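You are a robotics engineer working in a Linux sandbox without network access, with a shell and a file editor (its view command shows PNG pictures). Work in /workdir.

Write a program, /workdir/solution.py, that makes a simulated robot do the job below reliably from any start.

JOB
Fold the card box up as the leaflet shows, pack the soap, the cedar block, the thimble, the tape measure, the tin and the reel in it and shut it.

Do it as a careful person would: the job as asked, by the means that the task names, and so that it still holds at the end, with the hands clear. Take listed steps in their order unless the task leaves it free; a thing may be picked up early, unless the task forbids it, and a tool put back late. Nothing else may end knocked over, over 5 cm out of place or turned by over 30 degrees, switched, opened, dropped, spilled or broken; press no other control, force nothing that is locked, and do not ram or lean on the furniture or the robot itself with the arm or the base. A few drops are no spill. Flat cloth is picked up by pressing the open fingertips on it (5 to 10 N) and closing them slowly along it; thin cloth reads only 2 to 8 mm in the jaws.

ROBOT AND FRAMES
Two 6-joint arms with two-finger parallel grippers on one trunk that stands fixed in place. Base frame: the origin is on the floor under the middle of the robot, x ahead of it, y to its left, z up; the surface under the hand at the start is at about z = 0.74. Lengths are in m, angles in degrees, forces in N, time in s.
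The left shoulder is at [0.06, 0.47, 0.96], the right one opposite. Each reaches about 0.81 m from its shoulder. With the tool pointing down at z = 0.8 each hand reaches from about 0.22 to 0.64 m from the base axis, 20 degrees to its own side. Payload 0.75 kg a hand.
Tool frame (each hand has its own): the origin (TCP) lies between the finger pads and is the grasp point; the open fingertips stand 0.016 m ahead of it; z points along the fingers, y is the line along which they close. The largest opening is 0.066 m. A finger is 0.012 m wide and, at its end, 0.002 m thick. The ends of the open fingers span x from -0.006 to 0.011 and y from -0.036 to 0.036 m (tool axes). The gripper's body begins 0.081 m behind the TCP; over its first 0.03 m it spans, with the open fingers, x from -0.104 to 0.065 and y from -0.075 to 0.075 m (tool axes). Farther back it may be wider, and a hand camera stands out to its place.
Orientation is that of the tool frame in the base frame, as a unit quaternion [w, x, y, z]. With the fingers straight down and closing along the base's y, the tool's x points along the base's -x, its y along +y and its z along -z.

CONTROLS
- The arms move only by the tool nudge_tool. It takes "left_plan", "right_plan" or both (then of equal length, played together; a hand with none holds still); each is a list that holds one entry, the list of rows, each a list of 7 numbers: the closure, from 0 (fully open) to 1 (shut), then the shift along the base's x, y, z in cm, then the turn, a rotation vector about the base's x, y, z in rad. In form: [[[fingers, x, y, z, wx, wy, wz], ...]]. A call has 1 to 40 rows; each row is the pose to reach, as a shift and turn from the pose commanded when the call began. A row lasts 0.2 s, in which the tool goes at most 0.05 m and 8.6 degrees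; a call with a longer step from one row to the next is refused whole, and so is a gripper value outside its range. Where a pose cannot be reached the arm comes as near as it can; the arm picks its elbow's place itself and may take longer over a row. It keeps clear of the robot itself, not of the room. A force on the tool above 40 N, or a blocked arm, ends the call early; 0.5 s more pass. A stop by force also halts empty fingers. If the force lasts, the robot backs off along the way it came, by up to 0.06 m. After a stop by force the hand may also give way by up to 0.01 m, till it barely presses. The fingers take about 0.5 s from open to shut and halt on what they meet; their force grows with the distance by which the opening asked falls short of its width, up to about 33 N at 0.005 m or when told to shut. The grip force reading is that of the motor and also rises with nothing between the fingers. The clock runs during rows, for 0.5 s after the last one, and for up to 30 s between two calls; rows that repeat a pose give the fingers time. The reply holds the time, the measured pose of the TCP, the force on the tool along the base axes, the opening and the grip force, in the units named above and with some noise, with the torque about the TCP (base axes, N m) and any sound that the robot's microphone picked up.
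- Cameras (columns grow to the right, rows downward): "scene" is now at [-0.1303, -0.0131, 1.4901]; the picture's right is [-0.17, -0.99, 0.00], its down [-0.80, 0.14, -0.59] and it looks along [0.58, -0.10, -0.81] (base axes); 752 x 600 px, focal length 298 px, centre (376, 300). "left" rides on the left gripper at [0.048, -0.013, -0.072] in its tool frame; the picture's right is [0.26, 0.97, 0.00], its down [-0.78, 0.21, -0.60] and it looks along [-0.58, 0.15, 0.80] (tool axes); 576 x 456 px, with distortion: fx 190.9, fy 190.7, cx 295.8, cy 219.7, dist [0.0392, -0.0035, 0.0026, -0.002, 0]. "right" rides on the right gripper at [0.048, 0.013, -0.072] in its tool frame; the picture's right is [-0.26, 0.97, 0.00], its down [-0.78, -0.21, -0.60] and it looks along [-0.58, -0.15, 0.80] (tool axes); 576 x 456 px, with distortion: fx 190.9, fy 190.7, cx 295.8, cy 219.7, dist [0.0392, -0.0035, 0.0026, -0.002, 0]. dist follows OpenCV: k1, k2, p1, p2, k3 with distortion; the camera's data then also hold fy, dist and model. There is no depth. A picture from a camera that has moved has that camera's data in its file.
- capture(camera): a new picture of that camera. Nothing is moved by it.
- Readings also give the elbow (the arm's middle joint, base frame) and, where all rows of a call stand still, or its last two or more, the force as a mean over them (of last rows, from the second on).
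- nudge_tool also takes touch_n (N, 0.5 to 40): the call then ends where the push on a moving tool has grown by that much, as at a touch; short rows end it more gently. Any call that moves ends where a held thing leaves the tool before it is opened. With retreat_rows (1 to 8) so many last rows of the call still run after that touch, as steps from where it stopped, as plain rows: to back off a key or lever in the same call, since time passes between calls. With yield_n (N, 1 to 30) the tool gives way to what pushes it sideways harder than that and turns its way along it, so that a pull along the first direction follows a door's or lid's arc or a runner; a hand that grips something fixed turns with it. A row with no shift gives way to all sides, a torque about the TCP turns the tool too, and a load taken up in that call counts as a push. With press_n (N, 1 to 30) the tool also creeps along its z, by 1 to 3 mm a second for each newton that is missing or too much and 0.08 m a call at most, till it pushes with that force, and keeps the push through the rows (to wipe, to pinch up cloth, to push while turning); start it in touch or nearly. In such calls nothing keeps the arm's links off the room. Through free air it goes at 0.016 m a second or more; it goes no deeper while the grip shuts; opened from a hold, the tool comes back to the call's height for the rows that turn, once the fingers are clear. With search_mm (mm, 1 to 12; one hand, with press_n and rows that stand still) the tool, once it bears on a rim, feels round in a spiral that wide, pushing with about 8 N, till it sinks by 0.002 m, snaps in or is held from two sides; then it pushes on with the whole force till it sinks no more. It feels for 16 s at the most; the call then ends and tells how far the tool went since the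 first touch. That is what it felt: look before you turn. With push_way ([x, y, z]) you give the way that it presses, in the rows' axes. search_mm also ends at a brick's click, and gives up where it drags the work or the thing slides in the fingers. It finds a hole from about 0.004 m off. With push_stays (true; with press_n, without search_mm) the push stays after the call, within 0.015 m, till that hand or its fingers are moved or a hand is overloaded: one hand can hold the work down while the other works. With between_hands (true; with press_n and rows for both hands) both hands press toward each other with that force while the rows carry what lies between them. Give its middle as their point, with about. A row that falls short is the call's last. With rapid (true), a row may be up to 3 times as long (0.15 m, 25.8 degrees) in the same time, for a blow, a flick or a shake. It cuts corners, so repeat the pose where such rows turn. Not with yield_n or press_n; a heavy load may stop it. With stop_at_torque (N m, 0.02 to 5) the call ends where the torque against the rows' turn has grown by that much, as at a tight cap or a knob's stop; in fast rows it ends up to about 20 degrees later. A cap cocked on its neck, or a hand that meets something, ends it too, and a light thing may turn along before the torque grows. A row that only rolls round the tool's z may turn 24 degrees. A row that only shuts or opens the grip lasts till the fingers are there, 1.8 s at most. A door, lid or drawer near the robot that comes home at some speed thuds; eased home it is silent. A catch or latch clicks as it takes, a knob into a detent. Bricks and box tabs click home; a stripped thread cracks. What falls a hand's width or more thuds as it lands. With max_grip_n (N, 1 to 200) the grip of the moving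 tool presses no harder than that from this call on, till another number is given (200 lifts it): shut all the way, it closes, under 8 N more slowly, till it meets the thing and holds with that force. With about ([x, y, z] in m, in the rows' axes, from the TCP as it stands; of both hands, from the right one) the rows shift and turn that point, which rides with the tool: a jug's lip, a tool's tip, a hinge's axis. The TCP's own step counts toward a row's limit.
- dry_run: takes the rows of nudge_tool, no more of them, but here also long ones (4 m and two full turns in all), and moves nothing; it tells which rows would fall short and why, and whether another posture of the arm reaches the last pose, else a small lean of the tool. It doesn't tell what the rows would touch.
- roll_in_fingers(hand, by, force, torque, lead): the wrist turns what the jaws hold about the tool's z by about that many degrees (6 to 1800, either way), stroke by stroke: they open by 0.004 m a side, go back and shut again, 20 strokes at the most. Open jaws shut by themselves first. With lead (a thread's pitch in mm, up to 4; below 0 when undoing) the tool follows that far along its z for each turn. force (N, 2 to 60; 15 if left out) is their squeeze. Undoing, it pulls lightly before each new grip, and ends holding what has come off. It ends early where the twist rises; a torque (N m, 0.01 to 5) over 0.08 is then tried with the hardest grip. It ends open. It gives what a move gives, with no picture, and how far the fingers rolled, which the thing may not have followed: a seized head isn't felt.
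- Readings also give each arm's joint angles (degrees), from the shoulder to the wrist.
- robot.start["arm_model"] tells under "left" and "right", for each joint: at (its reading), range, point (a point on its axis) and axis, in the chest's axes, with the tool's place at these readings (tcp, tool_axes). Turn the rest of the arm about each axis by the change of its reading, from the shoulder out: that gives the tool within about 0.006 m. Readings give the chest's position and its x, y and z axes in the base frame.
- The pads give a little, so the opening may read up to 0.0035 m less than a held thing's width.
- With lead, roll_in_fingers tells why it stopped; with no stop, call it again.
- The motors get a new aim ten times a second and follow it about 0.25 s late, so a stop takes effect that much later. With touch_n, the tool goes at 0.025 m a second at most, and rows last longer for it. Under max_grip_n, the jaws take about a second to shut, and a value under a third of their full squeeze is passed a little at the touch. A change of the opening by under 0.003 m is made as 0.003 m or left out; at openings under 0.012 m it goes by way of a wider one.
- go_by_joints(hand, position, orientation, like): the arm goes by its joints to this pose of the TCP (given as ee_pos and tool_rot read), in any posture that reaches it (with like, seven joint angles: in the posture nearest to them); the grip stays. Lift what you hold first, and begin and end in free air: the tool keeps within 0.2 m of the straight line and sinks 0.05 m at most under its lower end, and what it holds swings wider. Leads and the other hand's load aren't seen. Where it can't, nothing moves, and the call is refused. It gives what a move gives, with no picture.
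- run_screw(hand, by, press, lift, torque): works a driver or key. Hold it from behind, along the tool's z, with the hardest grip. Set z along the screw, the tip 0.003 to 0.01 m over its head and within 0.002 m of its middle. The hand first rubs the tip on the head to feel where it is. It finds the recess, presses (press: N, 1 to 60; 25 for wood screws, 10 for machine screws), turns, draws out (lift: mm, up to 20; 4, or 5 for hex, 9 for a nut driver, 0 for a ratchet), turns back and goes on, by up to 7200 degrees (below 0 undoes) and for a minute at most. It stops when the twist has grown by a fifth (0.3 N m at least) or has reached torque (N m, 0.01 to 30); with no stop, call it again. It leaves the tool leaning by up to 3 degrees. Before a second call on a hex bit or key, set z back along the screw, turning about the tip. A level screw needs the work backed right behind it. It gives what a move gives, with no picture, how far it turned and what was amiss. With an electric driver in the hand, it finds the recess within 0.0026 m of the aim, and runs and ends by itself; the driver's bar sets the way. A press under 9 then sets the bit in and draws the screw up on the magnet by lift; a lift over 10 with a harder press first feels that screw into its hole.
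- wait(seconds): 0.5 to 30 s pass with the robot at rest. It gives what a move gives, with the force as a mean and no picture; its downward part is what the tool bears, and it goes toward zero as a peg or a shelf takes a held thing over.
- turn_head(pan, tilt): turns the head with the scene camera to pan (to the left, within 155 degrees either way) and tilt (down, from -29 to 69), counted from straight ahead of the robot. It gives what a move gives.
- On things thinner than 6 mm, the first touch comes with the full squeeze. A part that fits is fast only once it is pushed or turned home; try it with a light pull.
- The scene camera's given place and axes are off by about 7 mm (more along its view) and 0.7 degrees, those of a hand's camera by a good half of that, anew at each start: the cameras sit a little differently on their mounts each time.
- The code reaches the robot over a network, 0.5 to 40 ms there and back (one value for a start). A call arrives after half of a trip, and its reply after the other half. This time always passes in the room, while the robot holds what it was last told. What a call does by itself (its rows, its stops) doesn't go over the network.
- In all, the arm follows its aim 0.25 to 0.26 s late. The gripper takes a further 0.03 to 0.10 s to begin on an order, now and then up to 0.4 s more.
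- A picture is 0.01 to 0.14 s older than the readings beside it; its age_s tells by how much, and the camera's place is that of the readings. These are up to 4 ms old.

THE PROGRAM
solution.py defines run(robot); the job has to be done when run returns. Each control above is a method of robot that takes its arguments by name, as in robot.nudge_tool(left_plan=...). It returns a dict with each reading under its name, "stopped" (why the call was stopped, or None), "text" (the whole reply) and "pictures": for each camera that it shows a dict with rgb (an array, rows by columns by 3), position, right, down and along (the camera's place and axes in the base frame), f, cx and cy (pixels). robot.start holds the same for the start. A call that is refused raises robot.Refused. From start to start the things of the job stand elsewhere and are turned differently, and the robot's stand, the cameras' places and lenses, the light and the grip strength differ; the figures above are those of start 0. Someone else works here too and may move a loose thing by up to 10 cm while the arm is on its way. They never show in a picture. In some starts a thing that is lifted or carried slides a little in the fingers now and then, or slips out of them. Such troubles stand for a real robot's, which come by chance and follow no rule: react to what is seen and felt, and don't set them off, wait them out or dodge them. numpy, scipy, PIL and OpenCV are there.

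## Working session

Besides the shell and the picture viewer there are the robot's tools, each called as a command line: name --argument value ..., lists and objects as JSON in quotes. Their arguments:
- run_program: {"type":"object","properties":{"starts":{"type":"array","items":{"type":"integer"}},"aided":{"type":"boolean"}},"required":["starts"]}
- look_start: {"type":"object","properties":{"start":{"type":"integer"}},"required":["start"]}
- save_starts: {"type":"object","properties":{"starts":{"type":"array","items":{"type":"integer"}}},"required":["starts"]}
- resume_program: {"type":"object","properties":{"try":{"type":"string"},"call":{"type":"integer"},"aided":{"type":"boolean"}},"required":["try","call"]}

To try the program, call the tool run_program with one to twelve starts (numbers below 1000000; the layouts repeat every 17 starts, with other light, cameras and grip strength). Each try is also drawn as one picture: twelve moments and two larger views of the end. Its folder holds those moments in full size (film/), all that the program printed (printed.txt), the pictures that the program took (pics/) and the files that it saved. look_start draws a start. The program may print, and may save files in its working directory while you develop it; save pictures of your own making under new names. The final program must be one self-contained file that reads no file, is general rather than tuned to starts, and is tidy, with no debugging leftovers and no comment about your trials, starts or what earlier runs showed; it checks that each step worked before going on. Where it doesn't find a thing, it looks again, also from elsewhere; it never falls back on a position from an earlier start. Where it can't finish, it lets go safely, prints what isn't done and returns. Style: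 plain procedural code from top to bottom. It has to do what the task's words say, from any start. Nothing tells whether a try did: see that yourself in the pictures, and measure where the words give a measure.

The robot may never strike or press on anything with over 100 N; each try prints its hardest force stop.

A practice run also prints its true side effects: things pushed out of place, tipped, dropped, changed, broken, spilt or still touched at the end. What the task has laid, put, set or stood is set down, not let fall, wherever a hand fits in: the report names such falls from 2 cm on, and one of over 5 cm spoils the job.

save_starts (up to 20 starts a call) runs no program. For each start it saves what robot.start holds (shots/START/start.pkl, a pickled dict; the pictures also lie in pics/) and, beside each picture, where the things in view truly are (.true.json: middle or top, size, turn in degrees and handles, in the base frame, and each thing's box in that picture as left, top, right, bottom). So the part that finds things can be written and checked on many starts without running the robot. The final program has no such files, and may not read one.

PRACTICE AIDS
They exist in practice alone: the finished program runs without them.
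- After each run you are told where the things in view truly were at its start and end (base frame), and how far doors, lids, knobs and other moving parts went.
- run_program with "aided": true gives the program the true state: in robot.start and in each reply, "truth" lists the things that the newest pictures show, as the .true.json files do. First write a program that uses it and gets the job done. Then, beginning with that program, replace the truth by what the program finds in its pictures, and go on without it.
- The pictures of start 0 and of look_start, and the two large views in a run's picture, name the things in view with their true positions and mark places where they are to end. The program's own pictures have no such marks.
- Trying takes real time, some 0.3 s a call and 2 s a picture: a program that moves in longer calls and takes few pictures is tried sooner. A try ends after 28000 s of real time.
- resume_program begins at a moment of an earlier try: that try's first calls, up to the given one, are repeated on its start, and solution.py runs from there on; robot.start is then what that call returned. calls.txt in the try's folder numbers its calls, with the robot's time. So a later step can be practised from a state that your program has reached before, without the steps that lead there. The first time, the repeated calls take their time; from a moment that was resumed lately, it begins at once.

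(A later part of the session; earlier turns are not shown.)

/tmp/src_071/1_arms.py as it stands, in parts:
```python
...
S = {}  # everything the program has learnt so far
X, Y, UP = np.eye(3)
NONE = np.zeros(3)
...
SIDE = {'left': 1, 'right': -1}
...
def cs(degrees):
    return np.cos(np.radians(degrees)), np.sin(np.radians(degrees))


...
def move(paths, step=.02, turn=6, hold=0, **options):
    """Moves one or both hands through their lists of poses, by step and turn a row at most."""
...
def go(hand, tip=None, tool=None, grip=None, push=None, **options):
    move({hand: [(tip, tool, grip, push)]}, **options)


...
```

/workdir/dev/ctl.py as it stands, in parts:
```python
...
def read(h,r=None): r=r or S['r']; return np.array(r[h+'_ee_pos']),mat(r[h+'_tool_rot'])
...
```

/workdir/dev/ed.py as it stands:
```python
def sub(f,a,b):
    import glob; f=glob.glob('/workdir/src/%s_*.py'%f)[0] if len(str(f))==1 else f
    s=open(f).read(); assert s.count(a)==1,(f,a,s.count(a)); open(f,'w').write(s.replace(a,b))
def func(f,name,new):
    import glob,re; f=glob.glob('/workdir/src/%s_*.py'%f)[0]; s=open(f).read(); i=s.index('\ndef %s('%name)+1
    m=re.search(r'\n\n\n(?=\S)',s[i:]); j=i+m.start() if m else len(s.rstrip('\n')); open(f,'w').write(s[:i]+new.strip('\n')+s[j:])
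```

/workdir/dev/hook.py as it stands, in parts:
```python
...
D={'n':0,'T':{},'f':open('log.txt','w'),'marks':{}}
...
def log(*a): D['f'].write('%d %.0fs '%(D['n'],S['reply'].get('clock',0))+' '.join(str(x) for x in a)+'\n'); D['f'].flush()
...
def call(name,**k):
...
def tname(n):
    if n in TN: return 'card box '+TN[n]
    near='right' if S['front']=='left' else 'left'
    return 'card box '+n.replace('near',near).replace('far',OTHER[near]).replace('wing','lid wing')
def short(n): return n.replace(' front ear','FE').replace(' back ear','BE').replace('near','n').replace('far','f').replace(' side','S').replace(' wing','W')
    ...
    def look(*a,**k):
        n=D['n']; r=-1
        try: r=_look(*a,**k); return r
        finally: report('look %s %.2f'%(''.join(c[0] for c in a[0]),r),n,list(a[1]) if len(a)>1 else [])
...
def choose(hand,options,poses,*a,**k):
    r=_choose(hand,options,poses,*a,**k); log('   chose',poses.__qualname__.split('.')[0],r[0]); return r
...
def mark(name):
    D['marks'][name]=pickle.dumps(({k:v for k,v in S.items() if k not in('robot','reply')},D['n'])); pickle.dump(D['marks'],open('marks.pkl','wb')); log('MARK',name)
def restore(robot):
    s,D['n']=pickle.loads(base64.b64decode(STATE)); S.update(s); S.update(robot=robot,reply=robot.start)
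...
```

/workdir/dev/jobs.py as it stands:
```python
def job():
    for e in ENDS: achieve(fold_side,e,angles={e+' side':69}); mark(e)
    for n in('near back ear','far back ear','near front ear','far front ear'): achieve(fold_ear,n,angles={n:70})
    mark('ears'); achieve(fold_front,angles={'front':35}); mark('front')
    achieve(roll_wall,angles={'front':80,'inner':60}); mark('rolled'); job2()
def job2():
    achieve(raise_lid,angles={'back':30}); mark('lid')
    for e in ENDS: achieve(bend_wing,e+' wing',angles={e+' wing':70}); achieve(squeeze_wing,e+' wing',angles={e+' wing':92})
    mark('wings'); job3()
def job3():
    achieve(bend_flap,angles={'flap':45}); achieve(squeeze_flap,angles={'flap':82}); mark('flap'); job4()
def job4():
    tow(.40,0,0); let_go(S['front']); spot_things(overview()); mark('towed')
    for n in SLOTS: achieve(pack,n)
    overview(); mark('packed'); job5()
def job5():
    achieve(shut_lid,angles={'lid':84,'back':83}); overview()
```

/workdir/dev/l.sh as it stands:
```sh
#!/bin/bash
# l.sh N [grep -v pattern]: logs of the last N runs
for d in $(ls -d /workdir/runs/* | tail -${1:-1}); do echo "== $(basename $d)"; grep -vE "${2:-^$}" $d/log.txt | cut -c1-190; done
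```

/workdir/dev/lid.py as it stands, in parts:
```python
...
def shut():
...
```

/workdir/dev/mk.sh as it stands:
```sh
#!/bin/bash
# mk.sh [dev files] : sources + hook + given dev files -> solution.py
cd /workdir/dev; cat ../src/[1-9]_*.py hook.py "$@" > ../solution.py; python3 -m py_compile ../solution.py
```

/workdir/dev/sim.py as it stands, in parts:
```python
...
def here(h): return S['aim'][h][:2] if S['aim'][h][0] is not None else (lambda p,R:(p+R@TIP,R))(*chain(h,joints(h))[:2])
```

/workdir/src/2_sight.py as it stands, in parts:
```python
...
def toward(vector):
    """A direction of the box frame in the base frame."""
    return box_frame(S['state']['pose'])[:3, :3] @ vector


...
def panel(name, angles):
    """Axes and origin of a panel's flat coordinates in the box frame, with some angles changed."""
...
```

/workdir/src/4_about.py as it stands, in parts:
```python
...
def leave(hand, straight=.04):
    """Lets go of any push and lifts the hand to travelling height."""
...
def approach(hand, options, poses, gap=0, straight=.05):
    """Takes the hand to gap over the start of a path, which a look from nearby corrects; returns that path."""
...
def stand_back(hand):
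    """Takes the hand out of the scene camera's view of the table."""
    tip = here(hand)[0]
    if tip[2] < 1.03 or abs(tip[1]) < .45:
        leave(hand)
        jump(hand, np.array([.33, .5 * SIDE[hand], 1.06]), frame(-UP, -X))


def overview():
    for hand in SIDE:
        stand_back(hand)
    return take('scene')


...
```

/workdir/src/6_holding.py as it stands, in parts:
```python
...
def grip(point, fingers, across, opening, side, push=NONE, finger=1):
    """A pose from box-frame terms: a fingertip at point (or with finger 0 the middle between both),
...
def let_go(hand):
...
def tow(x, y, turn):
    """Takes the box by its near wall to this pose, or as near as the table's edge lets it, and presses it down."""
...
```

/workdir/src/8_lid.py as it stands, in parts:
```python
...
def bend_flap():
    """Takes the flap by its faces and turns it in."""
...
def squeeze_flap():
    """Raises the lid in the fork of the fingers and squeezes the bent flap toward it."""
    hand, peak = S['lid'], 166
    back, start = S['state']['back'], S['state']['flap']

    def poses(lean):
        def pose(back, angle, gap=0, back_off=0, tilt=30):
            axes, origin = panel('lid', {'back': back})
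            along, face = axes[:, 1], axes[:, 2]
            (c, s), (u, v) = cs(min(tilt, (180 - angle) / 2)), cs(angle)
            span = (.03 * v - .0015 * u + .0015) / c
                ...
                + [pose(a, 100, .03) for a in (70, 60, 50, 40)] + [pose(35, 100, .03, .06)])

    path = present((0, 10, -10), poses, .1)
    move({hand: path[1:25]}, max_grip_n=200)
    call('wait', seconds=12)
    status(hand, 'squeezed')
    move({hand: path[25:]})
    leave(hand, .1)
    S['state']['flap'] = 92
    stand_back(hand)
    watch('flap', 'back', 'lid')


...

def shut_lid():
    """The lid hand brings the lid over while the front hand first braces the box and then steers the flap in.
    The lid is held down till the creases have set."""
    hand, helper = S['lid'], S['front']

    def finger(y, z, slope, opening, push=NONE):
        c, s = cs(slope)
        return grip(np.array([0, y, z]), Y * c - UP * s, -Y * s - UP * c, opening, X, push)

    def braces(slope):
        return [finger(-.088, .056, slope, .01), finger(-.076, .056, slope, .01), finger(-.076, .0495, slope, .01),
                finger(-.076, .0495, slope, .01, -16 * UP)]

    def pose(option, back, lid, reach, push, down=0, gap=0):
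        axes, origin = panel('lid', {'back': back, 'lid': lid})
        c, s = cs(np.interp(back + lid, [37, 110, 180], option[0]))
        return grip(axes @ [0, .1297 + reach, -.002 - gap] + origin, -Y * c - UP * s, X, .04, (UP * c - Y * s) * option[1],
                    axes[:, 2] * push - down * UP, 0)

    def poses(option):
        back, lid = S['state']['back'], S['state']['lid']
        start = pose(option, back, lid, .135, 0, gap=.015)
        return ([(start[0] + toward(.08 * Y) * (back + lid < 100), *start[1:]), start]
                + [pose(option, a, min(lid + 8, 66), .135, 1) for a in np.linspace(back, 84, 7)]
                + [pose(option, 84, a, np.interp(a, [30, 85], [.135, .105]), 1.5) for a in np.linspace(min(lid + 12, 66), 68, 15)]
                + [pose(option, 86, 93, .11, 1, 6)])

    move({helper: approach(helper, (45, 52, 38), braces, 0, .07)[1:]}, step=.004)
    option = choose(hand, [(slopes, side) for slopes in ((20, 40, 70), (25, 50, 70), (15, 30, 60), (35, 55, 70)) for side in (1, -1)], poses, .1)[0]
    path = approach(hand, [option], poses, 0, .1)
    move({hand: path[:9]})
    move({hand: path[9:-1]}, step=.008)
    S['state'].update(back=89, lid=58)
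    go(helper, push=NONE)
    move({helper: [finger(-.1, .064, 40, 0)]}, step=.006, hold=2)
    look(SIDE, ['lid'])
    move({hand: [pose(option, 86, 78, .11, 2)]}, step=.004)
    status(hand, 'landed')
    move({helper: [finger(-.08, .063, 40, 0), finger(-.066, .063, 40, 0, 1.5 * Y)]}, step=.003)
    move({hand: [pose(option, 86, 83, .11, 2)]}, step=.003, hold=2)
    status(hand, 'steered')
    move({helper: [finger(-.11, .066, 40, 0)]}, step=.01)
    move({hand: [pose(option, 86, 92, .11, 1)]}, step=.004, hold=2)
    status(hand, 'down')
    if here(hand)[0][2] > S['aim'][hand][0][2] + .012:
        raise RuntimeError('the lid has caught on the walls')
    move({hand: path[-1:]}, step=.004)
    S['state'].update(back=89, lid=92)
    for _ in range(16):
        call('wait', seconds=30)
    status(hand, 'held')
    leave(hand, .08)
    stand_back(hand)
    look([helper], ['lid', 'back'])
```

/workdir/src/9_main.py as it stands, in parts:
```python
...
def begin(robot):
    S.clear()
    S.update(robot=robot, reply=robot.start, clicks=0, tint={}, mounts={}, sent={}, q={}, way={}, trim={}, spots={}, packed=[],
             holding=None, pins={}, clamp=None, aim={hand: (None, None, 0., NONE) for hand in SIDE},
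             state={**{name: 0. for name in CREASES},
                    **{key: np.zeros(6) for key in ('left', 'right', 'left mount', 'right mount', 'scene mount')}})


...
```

```bash
cd /workdir; for r in 063 064 065 066 067; do d=$(ls -d runs/${r}*); echo "== $d"; ls $d | tr '\n' ' '; cut -c1-230 $d/log.txt | tail -32; done
```

```text
== runs/063_start7
calls.txt film film.png log.pkl log.txt marks.pkl pics printed.txt solution.py 616  l tip [ -1.2 -79.7  46.1] err [-1.2 -0.2  0.1] F [ 2.8 -0.8 18.6] w 0.0122
619 braced | front 90; top 81; inner 98; back 27?; lid 15?; flap 90; nS 90; nW 98?; nFE 90; nBE 87?; fS 89; fW 95?; fFE 90?; fBE 85 | 0.4068 0.0237 169.7 0.741 0
   chose ((20, 40, 70), 1)
624 back up | front 90; top 82; inner 98; back 83; lid 24; flap 90; nS 90?; nW 98; nFE 90?; nBE 87?; fS 89; fW 97; fFE 90?; fBE 85? | 0.4068 0.0240 169.7 0.742 0
625  r tip [  1.4 -12.5 109.2] err [1.4 0.  3.6] F [1.4 3.4 1.7] w 0.04
628 shut | front 90; top 82; inner 98; back 90; lid 58; flap 90; nS 90; nW 98; nFE 90?; nBE 87?; fS 89?; fW 97; fFE 90?; fBE 85? | 0.4069 0.0240 169.8 0.741 0
632 free | front 90; top 82; inner 97; back 90; lid 58; flap 90; nS 90; nW 98; nFE 90?; nBE 87?; fS 89?; fW 97; fFE 90?; fBE 85? | 0.4071 0.0230 169.6 0.741 0
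633  r tip [  1.7 -21.4  84.8] err [ 1.7 -1.5  1.5] F [1.9 3.5 1.6] w 0.04
635 landed | front 90; top 82; inner 97; back 90; lid 72; flap 90; nS 90; nW 98; nFE 90?; nBE 87?; fS 89?; fW 97; fFE 90?; fBE 85? | 0.4071 0.0229 169.5 0.741 0
MARK landed 635
636  l tip [ -1.  -65.8  64.9] err [-1.   0.2  1.9] F [ 2.6 -1.9  0.8] w 0.0
638 steered | front 90; top 82; inner 97; back 90; lid 72; flap 106; nS 90; nW 98; nFE 90?; nBE 87?; fS 89; fW 97; fFE 90?; fBE 85? | 0.4071 0.0229 169.5 0.741 0
639  r tip [ -0.6 -21.3  78.2] err [-0.6  0.2  0.5] F [3.4 4.8 3.2] w 0.04
639  l tip [ -0.4 -64.5  64.9] err [-0.4  1.6  1.9] F [ 2.4 -2.6  0.3] w 0.0
641 in | front 90; top 82; inner 97; back 90; lid 76; flap 107; nS 90; nW 98; nFE 90?; nBE 87?; fS 89; fW 97; fFE 90?; fBE 85? | 0.4081 0.0199 169.4 0.741 0
642  r tip [  0.7 -22.9  74.3] err [ 0.7 -0.4  0.3] F [1.9 4.6 1.9] w 0.04
642  l tip [  1.2 -67.1  64.9] err [-0.5  1.7  1.9] F [ 1.9 -2.   0.1] w 0.0
644 in | front 90; top 82; inner 97; back 90; lid 78; flap 102; nS 90; nW 98; nFE 90?; nBE 87?; fS 89; fW 97; fFE 90?; fBE 85? | 0.4083 0.0176 169.6 0.741 0
MARK in 645
646  r tip [  0.8 -25.7  70.7] err [ 0.8 -2.1  2.3] F [1.4 3.1 2. ] w 0.04
648 press | front 90; top 82; inner 97; back 90; lid 80; flap 96; nS 90; nW 98; nFE 90?; nBE 87?; fS 89?; fW 97; fFE 90?; fBE 85? | 0.4083 0.0176 169.7 0.741 0
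649  r tip [  0.3 -26.3  59.2] err [ 0.3 -1.4  2.3] F [1.8 3.6 1.3] w 0.04
651 press | front 90; top 82; inner 97; back 90; lid 86; flap 93; nS 90; nW 98; nFE 90?; nBE 87?; fS 89; fW 97; fFE 90?; fBE 85? | 0.4082 0.0174 169.6 0.741 0
652  r tip [  0.3 -23.3  48.8] err [ 0.3  1.9 -4.3] F [0.9 2.9 2. ] w 0.04
654 press | front 90; top 82; inner 97; back 90; lid 92; flap 90; nS 90; nW 98; nFE 90?; nBE 87?; fS 89?; fW 97; fFE 90?; fBE 85? | 0.4081 0.0150 169.6 0.741 0
655  r tip [  1.7 -23.   48.5] err [ 1.7  2.1 -4.6] F [-2.1 -5.9  4.9] w 0.04
657 press | front 90; top 82; inner 97; back 90; lid 93; flap 89; nS 90; nW 98; nFE 90?; nBE 87?; fS 89?; fW 97; fFE 90?; fBE 85? | 0.4063 0.0130 169.7 0.741 0
658  r tip [  1.2 -22.5  48.4] err [ 1.2  2.6 -4.7] F [-2.5 -4.9  8.5] w 0.04
660 press | front 90; top 82; inner 97; back 89; lid 94; flap 87; nS 90; nW 98; nFE 90?; nBE 87?; fS 89?; fW 97; fFE 90?; fBE 85? | 0.4054 0.0112 169.8 0.741 0
MARK pressed 660
665 shut | front 90; top 82; inner 97; back 82; lid 63; flap 90; nS 90; nW 98; nFE 90?; nBE 87?; fS 90; fW 97; fFE 90?; fBE 85? | 0.4050 0.0130 170.0 0.741 0
670 end | front 90; top 82; inner 97; back 81; lid 62; flap 90; nS 90; nW 98; nFE 90?; nBE 87?; fS 90; fW 97; fFE 90?; fBE 85? | 0.4051 0.0132 170.1 0.741 0
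== runs/064_start7
calls.txt film film.png log.pkl log.txt pics printed.txt solution.py 663  | front 90; top 82; inner 97; back 89; lid 94; flap 87; nS 90; nW 98; nFE 90?; nBE 87?; fS 90; fW 97; fFE 90?; fBE 85? | 0.4054 0.0111 169.8 0.741 0
664  r tip [  0.8 -22.9  48. ] err [ 1.4  4.2 -5.1] F [-3.2 -8.7 13.5] w 0.04
666 hard | front 90; top 82; inner 97; back 88; lid 95; flap 86; nS 90; nW 98; nFE 90?; nBE 87?; fS 90?; fW 97; fFE 90?; fBE 85? | 0.4049 0.0110 169.9 0.741 0
667  r tip [  0.4 -23.   48. ] err [ 1.5  4.4 -5.1] F [-3.3 -9.1 16.7] w 0.04
669 hard | front 90; top 82; inner 97; back 88; lid 95; flap 86; nS 90; nW 97; nFE 90?; nBE 87?; fS 90?; fW 97; fFE 90?; fBE 85? | 0.4049 0.0110 169.9 0.741 0
673 light | front 90; top 82; inner 97; back 88; lid 94; flap 86; nS 90; nW 97; nFE 90?; nBE 87?; fS 90?; fW 96; fFE 90?; fBE 85? | 0.4043 0.0100 169.8 0.741 0
689 held | front 90; top 82; inner 97; back 87; lid 90; flap 89; nS 90; nW 97; nFE 90?; nBE 87?; fS 90; fW 96; fFE 90?; fBE 85? | 0.4042 0.0100 169.8 0.741 0
692 up | front 90; top 82; inner 97; back 87; lid 90; flap 89; nS 90; nW 97; nFE 90?; nBE 87?; fS 90; fW 96; fFE 90?; fBE 85? | 0.4042 0.0100 169.8 0.741 0
697 free | front 90; top 82; inner 97; back 87; lid 90; flap 89; nS 90; nW 97; nFE 90?; nBE 87?; fS 90; fW 96; fFE 90?; fBE 85? | 0.4043 0.0101 169.8 0.741 0
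701 free | front 90; top 82; inner 97; back 87; lid 90; flap 89; nS 90?; nW 97; nFE 90?; nBE 87?; fS 90; fW 96; fFE 90?; fBE 85? | 0.4043 0.0101 169.8 0.741 0
== runs/065_start7
calls.txt film film.png log.pkl log.txt pics printed.txt solution.py 663  | front 90; top 82; inner 97; back 89; lid 94; flap 87; nS 90; nW 98; nFE 90?; nBE 87?; fS 89?; fW 97; fFE 90?; fBE 85? | 0.4054 0.0111 169.8 0.741 0
666 hard | front 90; top 82; inner 97; back 88; lid 95; flap 86; nS 90; nW 98; nFE 90?; nBE 87?; fS 89?; fW 97; fFE 90?; fBE 85? | 0.4049 0.0104 170.0 0.741 0
669 held 0 | front 90; top 82; inner 97; back 88; lid 94; flap 86; nS 90; nW 97; nFE 90?; nBE 87?; fS 89?; fW 97; fFE 90?; fBE 85? | 0.4049 0.0105 170.0 0.741 0
670  r tip [ -0.9 -26.2  70.4] err [ 0.2  1.6 -0.7] F [ 0.5 -0.8 -0.4] w 0.04
672 up | front 90; top 82; inner 97; back 87; lid 84; flap 92; nS 90; nW 97; nFE 90?; nBE 87?; fS 90; fW 97; fFE 90?; fBE 85? | 0.4050 0.0108 170.0 0.741 0
676 held 1 | front 90; top 82; inner 97; back -272; lid 94; flap 90; nS 90; nW 97; nFE 90?; nBE 87?; fS 90; fW 96; fFE 90?; fBE 85? | 0.4033 0.0081 169.9 0.741 0
677  r tip [ -2.9 -28.9  69.3] err [-0.8  1.5 -1.7] F [ 0.6  1.2 -1.9] w 0.04
679 up | front 90; top 82; inner 97; back 87; lid 85; flap 91; nS 90; nW 97; nFE 90?; nBE 87?; fS 90; fW 96; fFE 90?; fBE 85? | 0.4031 0.0078 169.9 0.741 0
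683 held 1 | front 90; top 82; inner 97; back -272; lid 94; flap 90; nS 90; nW 97; nFE 90?; nBE 87?; fS 90; fW 96; fFE 90?; fBE 85? | 0.4019 0.0051 169.9 0.741 0
684  r tip [ -3.8 -32.3  68.3] err [-0.7  1.3 -2.8] F [-0.3  1.5 -2.1] w 0.04
686 up | front 90; top 82; inner 97; back 87; lid 85; flap 91; nS 90; nW 97; nFE 90?; nBE 87?; fS 90; fW 96; fFE 90?; fBE 85? | 0.4019 0.0052 170.0 0.741 0
691 held 2 | front 90; top 82; inner 97; back -272; lid 94; flap 89; nS 90; nW 97; nFE 90?; nBE 87?; fS 90; fW 96; fFE 90?; fBE 85? | 0.4010 0.0041 170.0 0.741 0
692  r tip [ -3.9 -32.6  68.1] err [-0.1  2.2 -3. ] F [ 0.5 -0.3 -1.8] w 0.04
694 up | front 90; top 82; inner 97; back 87; lid 86; flap 91; nS 90; nW 97; nFE 90?; nBE 87?; fS 90; fW 96; fFE 90?; fBE 85? | 0.3999 0.0030 169.9 0.741 0
699 held 2 | front 90; top 82; inner 97; back -272; lid 94; flap 89; nS 90; nW 97; nFE 90?; nBE 87?; fS 90; fW 96; fFE 90?; fBE 85? | 0.3979 0.0004 169.9 0.741 0
700  r tip [ -6.6 -37.3  67.5] err [-0.4  1.7 -3.6] F [-1.1  0.6 -2.2] w 0.04
702 up | front 90; top 82; inner 97; back 87; lid 86; flap 91; nS 90; nW 97; nFE 90?; nBE 87?; fS 90; fW 96; fFE 90?; fBE 85? | 0.3980 0.0001 169.9 0.741 0
709 held 4 | front 90; top 82; inner 97; back -272; lid 94; flap 88; nS 90; nW 97; nFE 90?; nBE 87?; fS 90; fW 96; fFE 90?; fBE 85? | 0.3959 -0.0029 169.9 0.741 0
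710  r tip [ -7.7 -41.7  68.8] err [-0.1  0.8 -2.3] F [ 0.2  0.2 -0.8] w 0.04
712 up | front 90; top 82; inner 97; back 87; lid 86; flap 91; nS 90; nW 97; nFE 90?; nBE 87?; fS 90; fW 96; fFE 90?; fBE 85? | 0.3960 -0.0039 169.9 0.741 0
719 held 4 | front 90; top 82; inner 97; back -271; lid 94; flap 88; nS 90; nW 97; nFE 90?; nBE 87?; fS 90; fW 96; fFE 90?; fBE 85? | 0.3942 -0.0063 169.5 0.741 0
720  r tip [ -8.5 -45.   66.6] err [-0.1  1.3 -4.5] F [ 1.5  0.4 -1.5] w 0.04
722 up | front 90; top 82; inner 97; back 87; lid 87; flap 91; nS 90; nW 97?; nFE 90?; nBE 87?; fS 90; fW 96; fFE 90?; fBE 85? | 0.3931 -0.0071 169.8 0.742 0
== runs/066_start7
calls.txt film film.png log.pkl log.txt pics printed.txt solution.py 663  | front 90; top 82; inner 97; back 89; lid 94; flap 87; nS 90; nW 98; nFE 90?; nBE 87?; fS 89?; fW 97; fFE 90?; fBE 85? | 0.4054 0.0111 169.8 0.741 0
667 up15 6 0 | front 90; top 82; inner 97; back 87; lid 87; flap 91; nS 90; nW 98; nFE 90?; nBE 87?; fS 90; fW 97; fFE 90?; fBE 85? | 0.4040 0.0100 169.8 0.741 0
669  r tip [ -1.8 -28.5  85.3] err [ 0.  -0.1  0.3] F [ 0.2 -0.2 -1.6] w 0.04
671 up32 | front 90; top 82; inner 97; back 86; lid 78; flap 90; nS 90; nW 98; nFE 90?; nBE 87?; fS 90; fW 97; fFE 90?; fBE 85? | 0.4041 0.0101 169.9 0.741 0
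STOP 672 stopped in row 9 (right hand): the force on the tool passed its limit at 44 N (the readings are from after the stop); the commanded pose is now the measured one
   ! 672 stopped in row 9 (right hand): the force on the tool passed its limit at 44 N (the readings are from after the stop); the commanded pose is now the measured one
675 up15 30 0 | front 89; top 94; inner 85; back 88; lid 77; flap 92; nS 90; nW 98; nFE 90?; nBE 87?; fS 90; fW 97; fFE 90?; fBE 85? | 0.4061 0.0135 169.5 0.741 0
677  r tip [ -3.3 -29.9  99.4] err [-3.1 -5.3 14.3] F [ 0.6  0.7 -0.5] w 0.04
679 up32 | front 89; top 94; inner 85; back 85; lid 72; flap 90; nS 90; nW 98; nFE 90?; nBE 87?; fS 90; fW 97; fFE 90?; fBE 85? | 0.4067 0.0152 169.1 0.741 0
684 up15 6 1 | front 89; top 94; inner 85; back 86; lid 79; flap 90; nS 90; nW 97; nFE 90?; nBE 87?; fS 90; fW 96; fFE 90?; fBE 85? | 0.4062 0.0149 168.9 0.741 0
686  r tip [ -2.8 -27.7  98.9] err [-2.8 -4.5 13.8] F [ 1.1 -0.3 -1.6] w 0.04
688 up32 | front 89; top 94; inner 85; back 85; lid 72; flap 90; nS 90; nW 97; nFE 90?; nBE 87?; fS 90; fW 96; fFE 90?; fBE 85? | 0.4063 0.0153 168.9 0.741 0
694 up15 6 2 | front 89; top 94; inner 85; back 86; lid 78; flap 90; nS 90; nW 97; nFE 90?; nBE 87?; fS 90; fW 96; fFE 90?; fBE 85? | 0.4078 0.0178 168.4 0.741 0
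696  r tip [ -2.  -23.9  99.7] err [-3.  -3.8 14.6] F [ 0.4  0.8 -2.1] w 0.04
698 up32 | front 89; top 94; inner 85; back 85; lid 72; flap 90; nS 90; nW 97; nFE 90?; nBE 87?; fS 90; fW 96; fFE 90?; fBE 85? | 0.4076 0.0182 168.5 0.741 0
706 up15 6 4 | front 89; top 94; inner 85; back 86; lid 79; flap 90; nS 90; nW 97; nFE 90?; nBE 87?; fS 90; fW 96; fFE 90?; fBE 85? | 0.4073 0.0173 168.4 0.741 0
708  r tip [ -3.2 -26.1 100.3] err [-3.9 -5.4 15.2] F [-0.7 -0.  -1.9] w 0.04
710 up32 | front 89; top 94; inner 85; back 85; lid 71; flap 90; nS 90; nW 97; nFE 90?; nBE 87?; fS 90; fW 96; fFE 90?; fBE 85? | 0.4077 0.0182 168.2 0.741 0
722 up15 6 8 | front 89; top 94; inner 85; back 86; lid 80; flap 89; nS 90; nW 97; nFE 90?; nBE 87?; fS 90; fW 96; fFE 90?; fBE 85? | 0.4093 0.0210 168.1 0.741 0
724  r tip [ -1.9 -21.8  98.3] err [-4.  -5.2 13.2] F [-1.2  0.8 -1.1] w 0.04
726 up32 | front 89; top 94; inner 85; back 86; lid 80; flap 89; nS 90; nW 97; nFE 90?; nBE 87?; fS 90; fW 96; fFE 90?; fBE 85? | 0.4093 0.0210 168.1 0.741 0
== runs/067_start7
calls.txt film film.png log.pkl log.txt pics printed.txt solution.py 352  | front 90; top 80; inner 99; back 44; lid 14; nS 91; nFE 90; nBE 88; fS 89?; fBE 85? | 0.3991 0.0333 166.5 0.742 0
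357  | front 90; top 80; inner 99; back 44; lid 14; nS 91; nFE 90?; nBE 88; fS 89?; fBE 85? | 0.3983 0.0285 164.8 0.742 0
368 peak | front 90; top 80; inner 99; back 56; lid 17; nS 91; nW 118; nFE 90?; nBE 88; fS 89?; fBE 85? | 0.3977 0.0273 164.0 0.741 0
369 held | front 90; top 80; inner 99; back 56; lid 17; nS 91; nW 118; nFE 90?; nBE 88; fS 89?; fBE 85? | 0.3977 0.0273 164.0 0.741 0
ERR ^^^^^^^^^^^^^^^^^^
  File "solution.py", line 105, in move
    q=wanted(h,cur[h][0]+t*(nxt[h][0]-cur[h][0]),rot(t*w)@cur[h][1],S['q'][h])
  File "solution.py", line 62, in wanted
    if q is None: raise ValueError(f'out of reach {h} {p} {R[:,2]}')
                  ^^^^^^^^^^^^^^^^^^^^^^^^^^^^^^^^^^^^^^^^^^^^^^^^^^
ValueError: out of reach right [ 0.303  -0.0225  0.906 ] [-0.3768 -0.3522 -0.8567]
```

View /workdir/runs/077_start0/film.png

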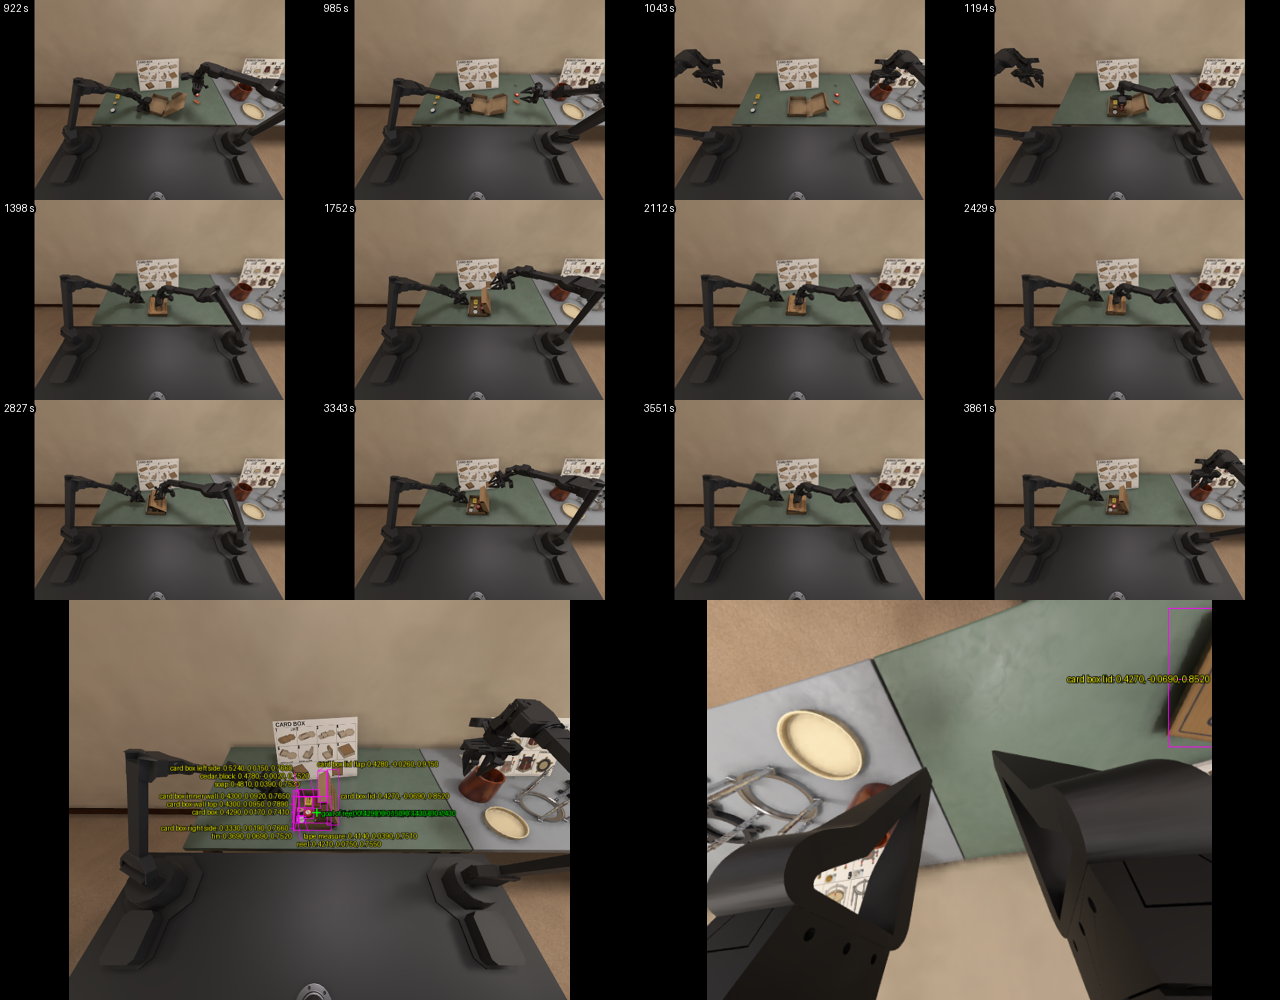

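```bash
cd /workdir; for r in 064 066; do d=$(ls -d runs/${r}*); echo "== $d"; awk '/^def run/,0' $d/solution.py | cut -c1-260; done; tail -45 runs/064_start7/calls.txt | cut -c1-120 | awk 'NR<16 || NR>26'
```

```text
== runs/064_start7
def run(robot):
    begin(robot); restore(); F,B=S['F'],S['B']
    try:
        look(); p=S['aim'][B][0].copy()
        for f in(25,30):
            go(B,f=-f*UP,hold=3); status(B); look('hard',(B,F))
        go(B,f=-4*UP); go(B,p+.005*UP); look('light',(B,F))
        for i in range(14): call('wait',seconds=30)
        look('held',(B,F)); go(B,p+.03*UP,f=NONE); look('up',(B,F)); go(B,p+.1*UP+V(0,.05,0)); go(B,p+.16*UP+V(0,.2,0)); look('free'); call('wait',seconds=30); look('free')
    except Exception as e:
        import traceback; log('ERR',traceback.format_exc()[-400:])
    end()
== runs/066_start7
def run(robot):
    begin(robot); restore(); F,B=S['F'],S['B']
    try:
        look(); p=S['aim'][B][0].copy()
        for f,T in((6,0),(30,0),(6,1),(6,2),(6,4),(6,8)):
            go(B,p,f=-f*UP,hold=3,step=.004)
            for i in range(T): call('wait',seconds=30)
            go(B,p+.015*UP,f=NONE,step=.003); look('up15 %d %d'%(f,T),(B,'scene')); go(B,p+.032*UP,step=.003); call('wait',seconds=2); status(B); look('up32',(B,'scene'))
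    except Exception as e:
        import traceback; log('ERR',traceback.format_exc()[-400:])
    end()
657 795.4 s capture
658 796.7 s nudge_tool
659 796.7 s capture
660 796.7 s capture
661 796.7 s capture
662 796.7 s capture
663 796.7 s capture
664 798.5 s nudge_tool
665 798.5 s capture
666 798.5 s capture
667 800.0 s nudge_tool
668 800.0 s capture
669 800.0 s capture
670 802.0 s nudge_tool
671 802.8 s nudge_tool
683 1107.8 s wait
684 1138.3 s wait
685 1168.8 s wait
686 1199.3 s wait
687 1229.8 s wait
688 1229.8 s capture
689 1229.8 s capture
690 1230.8 s nudge_tool
691 1230.8 s capture
692 1230.8 s capture
693 1232.4 s nudge_tool
694 1234.7 s nudge_tool
695 1234.7 s capture
696 1234.7 s capture
697 1234.8 s capture
698 1265.3 s wait
699 1265.3 s capture
700 1265.3 s capture
701 1265.3 s capture
```

View /workdir/runs/064_start7/film.png

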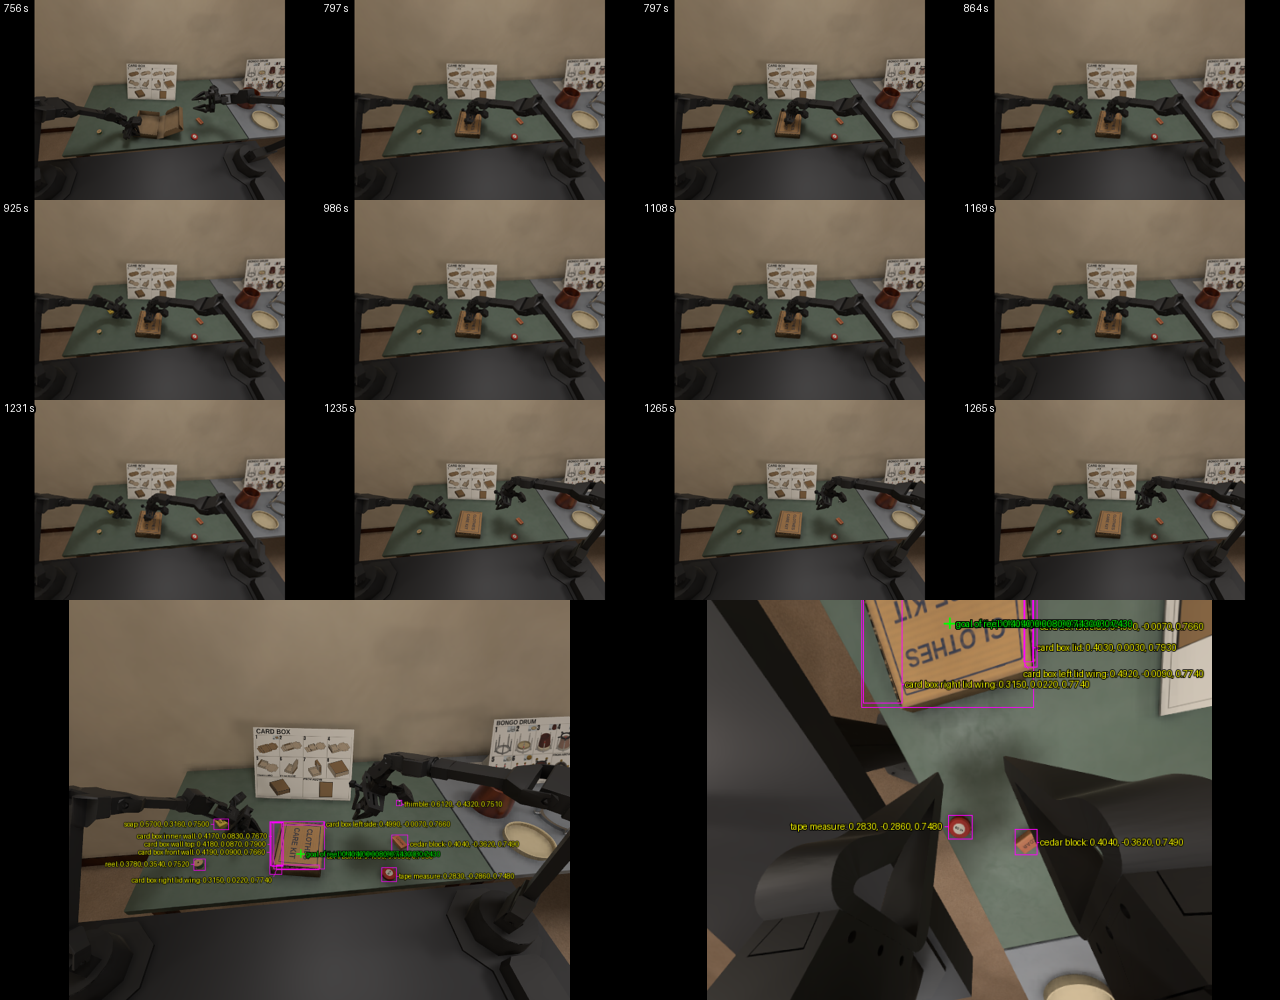

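```bash
cd /workdir
python3 - <<'E'
exec(open('dev/ed.py').read())
sub(8,"hand, peak = S['lid'], 166","hand, peak = S['lid'], 132")
sub(8,"S['state']['flap'] = 92\n","S['state']['flap'] = 78\n")
func(8,'shut_lid','''
def shut_lid():
    """The lid hand brings the lid over while the front hand first braces the box and then steers the flap in.
    The flap's spring against the inner wall keeps the lid shut."""
    hand, helper = S['lid'], S['front']

    def finger(y, z, slope, opening, push=NONE):
        c, s = cs(slope)
        return grip(np.array([0, y, z]), Y * c - UP * s, -Y * s - UP * c, opening, X, push)

    def braces(slope):
        return [finger(-.088, .056, slope, .01), finger(-.076, .056, slope, .01), finger(-.076, .0495, slope, .01),
                finger(-.076, .0495, slope, .01, -16 * UP)]

    def steering(lid, flap, push, gap=0):
        axes, origin = panel('flap', {'back': 88, 'lid': lid, 'flap': flap})
        _, y, z = axes @ [0, .313, -gap] + origin
        return finger(y, max(z, .058), 40, 0, push * axes[:, 2])

    def pose(option, back, lid, reach, push, down=0, gap=0):
        axes, origin = panel('lid', {'back': back, 'lid': lid})
        c, s = cs(np.interp(back + lid, [37, 110, 180], option[0]))
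        return grip(axes @ [0, .1297 + reach, -.002 - gap] + origin, -Y * c - UP * s, X, .04, (UP * c - Y * s) * option[1],
                    axes[:, 2] * push - down * UP, 0)

    def poses(option):
        back, lid = S['state']['back'], S['state']['lid']
        start = pose(option, back, lid, .135, 0, gap=.015)
        return ([(start[0] + toward(.08 * Y) * (back + lid < 100), *start[1:]), start]
                + [pose(option, a, min(lid + 8, 66), .135, 1) for a in np.linspace(back, 84, 7)]
                + [pose(option, 84, a, np.interp(a, [30, 85], [.135, .105]), 1.5) for a in np.linspace(min(lid + 12, 66), 68, 15)]
                + [pose(option, 86, 94, .11, 1, 2)])

    move({helper: approach(helper, (45, 52, 38), braces, 0, .07)[1:]}, step=.004)
    option = choose(hand, [(slopes, side) for slopes in ((20, 40, 70), (25, 50, 70), (15, 30, 60), (35, 55, 70)) for side in (1, -1)], poses, .1)[0]
    path = approach(hand, [option], poses, 0, .1)
    move({hand: path[:9]})
    move({hand: path[9:-1]}, step=.008)
    S['state'].update(back=89, lid=60)
    go(helper, push=NONE)
    move({helper: [finger(-.08, .06, 42, 0), finger(-.12, .075, 40, 0)]}, step=.008, hold=2)
    look(SIDE, ['lid'])
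    flap = S['state']['flap']
    move({hand: [pose(option, 88, 71, .11, 1.5)], helper: [steering(71, flap, 0, .02)]}, step=.004)
    status(hand, 'near')
    move({helper: [steering(71, a, 2.5) for a in np.linspace(flap, 110, 6)]}, step=.003)
    status(helper, 'steered')
    move({hand: [pose(option, 88, 81, .11, 2)], helper: [steering(79, 104, 2.5)]}, step=.003, hold=2)
    status(hand, 'entered')
    move({helper: [finger(-.08, .062, 40, 0), finger(-.11, .066, 40, 0)]}, step=.01)
    status(hand, 'alone')
    move({hand: [pose(option, 86, 92, .11, 1, 2)]}, step=.004, hold=2)
    status(hand, 'down')
    if here(hand)[0][2] > S['aim'][hand][0][2] + .012:
        raise RuntimeError('the lid has caught on the walls')
    move({hand: path[-1:]}, step=.004)
    S['state'].update(back=88, lid=92, flap=90)
    call('wait', seconds=20)
    status(hand, 'held')
    go(hand, S['aim'][hand][0] + .025 * UP, push=NONE, step=.002)
    status(hand, 'lifted')
    leave(hand, .08)
    stand_back(hand)
    look([helper], ['lid', 'back'])
''')
E
cat > dev/e.py <<'E'
_status=status
def status(h,tag=''):
    if tag in('near','steered','entered','alone','down','held','lifted','end'):
        n=D['n']; call('capture',camera='scene'); call('capture',camera=S['front']); tag+=' '+' '.join('%s %.1f'%(short(k),D['T'][tname(k)]['now']) for k in('top','back','lid','flap','near wing','far wing') if D['T'][tname(k)]['n']>n)+' box %.4f %.4f'%tuple(D['T']['card box']['centre'][:2])
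    _status(h,tag)
def run(robot):
    begin(robot); restore(robot); S['state'].update(top=80,inner=99,**{'near wing':96})
    try:
        bend_flap(); squeeze_flap(); tow(.40,0,0); let_go(S['front']); overview(); mark('towed'); shut_lid()
        for i in range(2): call('wait',seconds=20); status(S['lid'],'end')
    except Exception: log(traceback.format_exc()[-300:])
E
dev/mk.sh st.py jobs.py e.py
```

```text
(no output)
```

resume_program --try "075_start0" --call 555 --aided true

```text
start 0: the program ran to its end; ended at 1142 s after 114 calls; force stops 0; side effects: none; picture: runs/078_start0/film.png
truly, at the start (base frame, m): card box middle [0.425, 0.047, 0.741], turned 144.0 degrees; soap middle [0.531, 0.334, 0.75], turned 32.0 degrees; card box inside top [0.424, 0.046, 0.743], turned 144.0 degrees; cedar block middle [0.473, -0.372, 0.749], turned -135.0 degrees; thimble middle [0.721, -0.424, 0.751], turned 57.0 degrees; tape measure middle [0.518, -0.258, 0.748], turned 41.0 degrees; tin middle [0.446, 0.262, 0.749], turned 106.0 degrees; reel middle [0.571, 0.256, 0.752], turned 67.0 degrees; drum head middle [0.368, -0.855, 0.749], turned -90.0 degrees; card box right side middle [0.328, 0.118, 0.741], turned to 0.0 degrees (shut 90.0, open 0.0); drum shell middle [0.565, -0.82, 0.802], turned -90.0 degrees; card box right front ear middle [0.392, 0.205, 0.741], turned to -0.0 degrees (shut 90.0, open 0.0); card box right back ear middle [0.266, 0.034, 0.741], turned to 0.0 degrees (shut 90.0, open 0.0); card box front wall middle [0.488, 0.132, 0.741], turned to -0.0 degrees (shut 90.0, open 0.0); card box wall top middle [0.504, 0.154, 0.741], turned to -0.0 degrees (shut 90.0, open 0.0); card box inner wall middle [0.52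, 0.176, 0.741], turned to -0.0 degrees (shut 90.0, open 0.0)
truly, at the end (base frame, m): card box middle [0.41, -0.013, 0.741], turned 179.0 degrees; soap middle [0.531, 0.405, 0.75], turned -180.0 degrees; card box inside top [0.41, -0.015, 0.743], turned 179.0 degrees; cedar block middle [0.473, -0.372, 0.749], turned -135.0 degrees; thimble middle [0.721, -0.424, 0.751], turned 57.0 degrees; tape measure middle [0.569, -0.397, 0.748], turned 41.0 degrees; tin middle [0.367, 0.404, 0.749], turned 106.0 degrees; reel middle [0.445, 0.405, 0.752], turned 102.0 degrees; card box wall top middle [0.411, 0.066, 0.79], turned to 79.4 degrees (shut 90.0, open 0.0); card box front wall middle [0.411, 0.069, 0.766], turned to 89.5 degrees (shut 90.0, open 0.0); card box inner wall middle [0.411, 0.062, 0.767], turned to 99.6 degrees (shut 90.0, open 0.0); card box right side middle [0.313, -0.011, 0.766], turned to 89.8 degrees (shut 90.0, open 0.0); card box left side middle [0.507, -0.015, 0.766], turned to 89.0 degrees (shut 90.0, open 0.0); card box lid flap middle [0.408, -0.074, 0.938], turned to 48.6 degrees (shut 90.0, open 0.0); card box right back ear middle [0.338, -0.091, 0.766], turned to 87.7 degrees (shut 90.0, open 0.0); card box right lid wing middle [0.319, -0.088, 0.853], turned to 97.7 degrees (shut 90.0, open 0.0)
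truly, parts that move: card box right side turns from 90 (shut) to 0 (open) degrees: 0 at the start, 0 to 90.5 on the way, 89.8 at the end; card box right front ear turns from 90 (shut) to 0 (open) degrees: -0 at the start, -0 to 89.6 on the way, 89.6 at the end; card box right back ear turns from 90 (shut) to 0 (open) degrees: 0 at the start, 0 to 87.7 on the way, 87.7 at the end; card box front wall turns from 90 (shut) to 0 (open) degrees: -0 at the start, -0 to 89.7 on the way, 89.5 at the end; card box wall top turns from 90 (shut) to 0 (open) degrees: -0 at the start, -0 to 79.4 on the way, 79.4 at the end; card box inner wall turns from 90 (shut) to 0 (open) degrees: -0 at the start, -0 to 99.7 on the way, 99.6 at the end; card box lid flap turns from 90 (shut) to 0 (open) degrees: -14 at the start, -14 to 107.7 on the way, 48.6 at the end; card box back wall turns from 90 (shut) to 0 (open) degrees: 43.5 at the start, 20.6 to 90.5 on the way, 50.9 at the end
```

```bash
cd /workdir; dev/l.sh 1 chose
```

```text
== 078_start0
560 926s look r 0.94 0.420 0.013 -21.0 err -2 3 -0.0 tilt 1 | 
567 932s    panel taken r tip [ 20.4 215.8 166.8] err [ 0.4  0.7 -2. ] F [-2. -0.  2.] w 0.0018 f 33.2
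580 964s look l 0.96 0.422 0.007 -20.6 err -5 1 -0.6 | back 20? lid 12? flap 65?
584 969s look l 0.95 0.421 0.002 -20.3 err -6 -4 -0.3 | 
591 977s look r 0.92 0.423 0.000 -20.6 err -5 -5 -0.6 | 
594 999s    squeezed r tip [ 18.9 101.3 183. ] err [-1.1 -3.5  7.3] F [0. 2. 4.] w 0.027 f 0.1
604 1015s look l 0.96 0.424 -0.000 -20.9 err -5 -4 -0.9 | back 21? lid 18(14) flap 70(61)
608 1019s look l 0.95 0.424 0.002 -20.6 err -5 -2 -0.6 | 
613 1025s look l 0.86 0.401 -0.001 -0.1 err -5 -4 -0.1 | 
619 1033s MARK towed
623 1037s look l 0.96 0.401 -0.003 -0.5 err -5 -4 -0.5 | 
629 1044s look r 0.94 0.404 -0.011 -1.2 err -3 -9 -1.2 | flap 70(61)
637 1058s look lr 0.95 0.401 -0.006 -0.4 err -6 -2 0.6 | lid 58(57) flap 70(61)
640 1061s    near top 79.3 back 90.5 lid 65.9 flap 61.3 nW 97.7 fW 95.8 box 0.4070 -0.0040 r tip [ -1.1 -17.2  93.1] err [-1.1  1.1  0.7] F [2. 3. 2.] w 0.0398 f 0.1
643 1065s    steered top 79.3 lid 69.3 flap 86.8 nW 97.7 fW 95.8 box 0.4070 -0.0170 l tip [ -0.2 -60.9  76. ] err [-0.2  0.8  1.7] F [ 2. -4.  1.] w 0.0 f 9.7
646 1067s    entered top 79.3 lid 79.0 flap 70.4 nW 97.7 fW 95.8 box 0.4070 -0.0190 r tip [ -0.7 -22.4  72.9] err [-0.7  1.7 -1.2] F [2. 5. 1.] w 0.04 f 0.0
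649 1069s    alone lid 79.1 flap 61.6 nW 97.7 fW 95.8 box 0.4060 -0.0190 r tip [  0.1 -23.3  73. ] err [ 0.1  0.9 -1.1] F [2. 2. 1.] w 0.04 f 0.1
652 1071s    down lid 85.5 flap 40.1 nW 97.7 fW 95.8 box 0.4060 -0.0190 r tip [  0.2 -24.9  59.3] err [0.2 0.1 2.4] F [2. 5. 5.] w 0.04 f 1.0
656 1092s    held lid 86.3 flap 32.3 nW 97.7 fW 95.7 box 0.4070 -0.0190 r tip [  0.1 -24.5  57.4] err [ 3.6 -4.3  4.3] F [3. 2. 6.] w 0.0403 f 0.2
659 1096s    lifted back 88.1 lid 79.2 flap 48.4 nW 97.7 fW 95.7 box 0.4090 -0.0190 r tip [ -5.2 -20.8  77.6] err [-1.7 -0.6 -0.5] F [-2. -2. -1.] w 0.04 f 0.1
663 1100s look l 0.80 0.406 -0.015 -1.3 err -4 -2 -0.3 | back 15? lid 92(52) flap 90(49)
666 1121s    end top 79.4 flap 48.6 nW 97.7 box 0.4100 -0.0130 r tip [ 63.3 486.  319.9] err [-1.4 -0.8 -0.1] F [-1. -0.  1.] w 0.04 f 0.1
669 1142s    end top 79.4 flap 48.6 nW 97.7 box 0.4100 -0.0130 r tip [ 63.8 486.3 319.9] err [-0.9 -0.5 -0.1] F [ 0. -0.  0.] w 0.04 f 0.1
```

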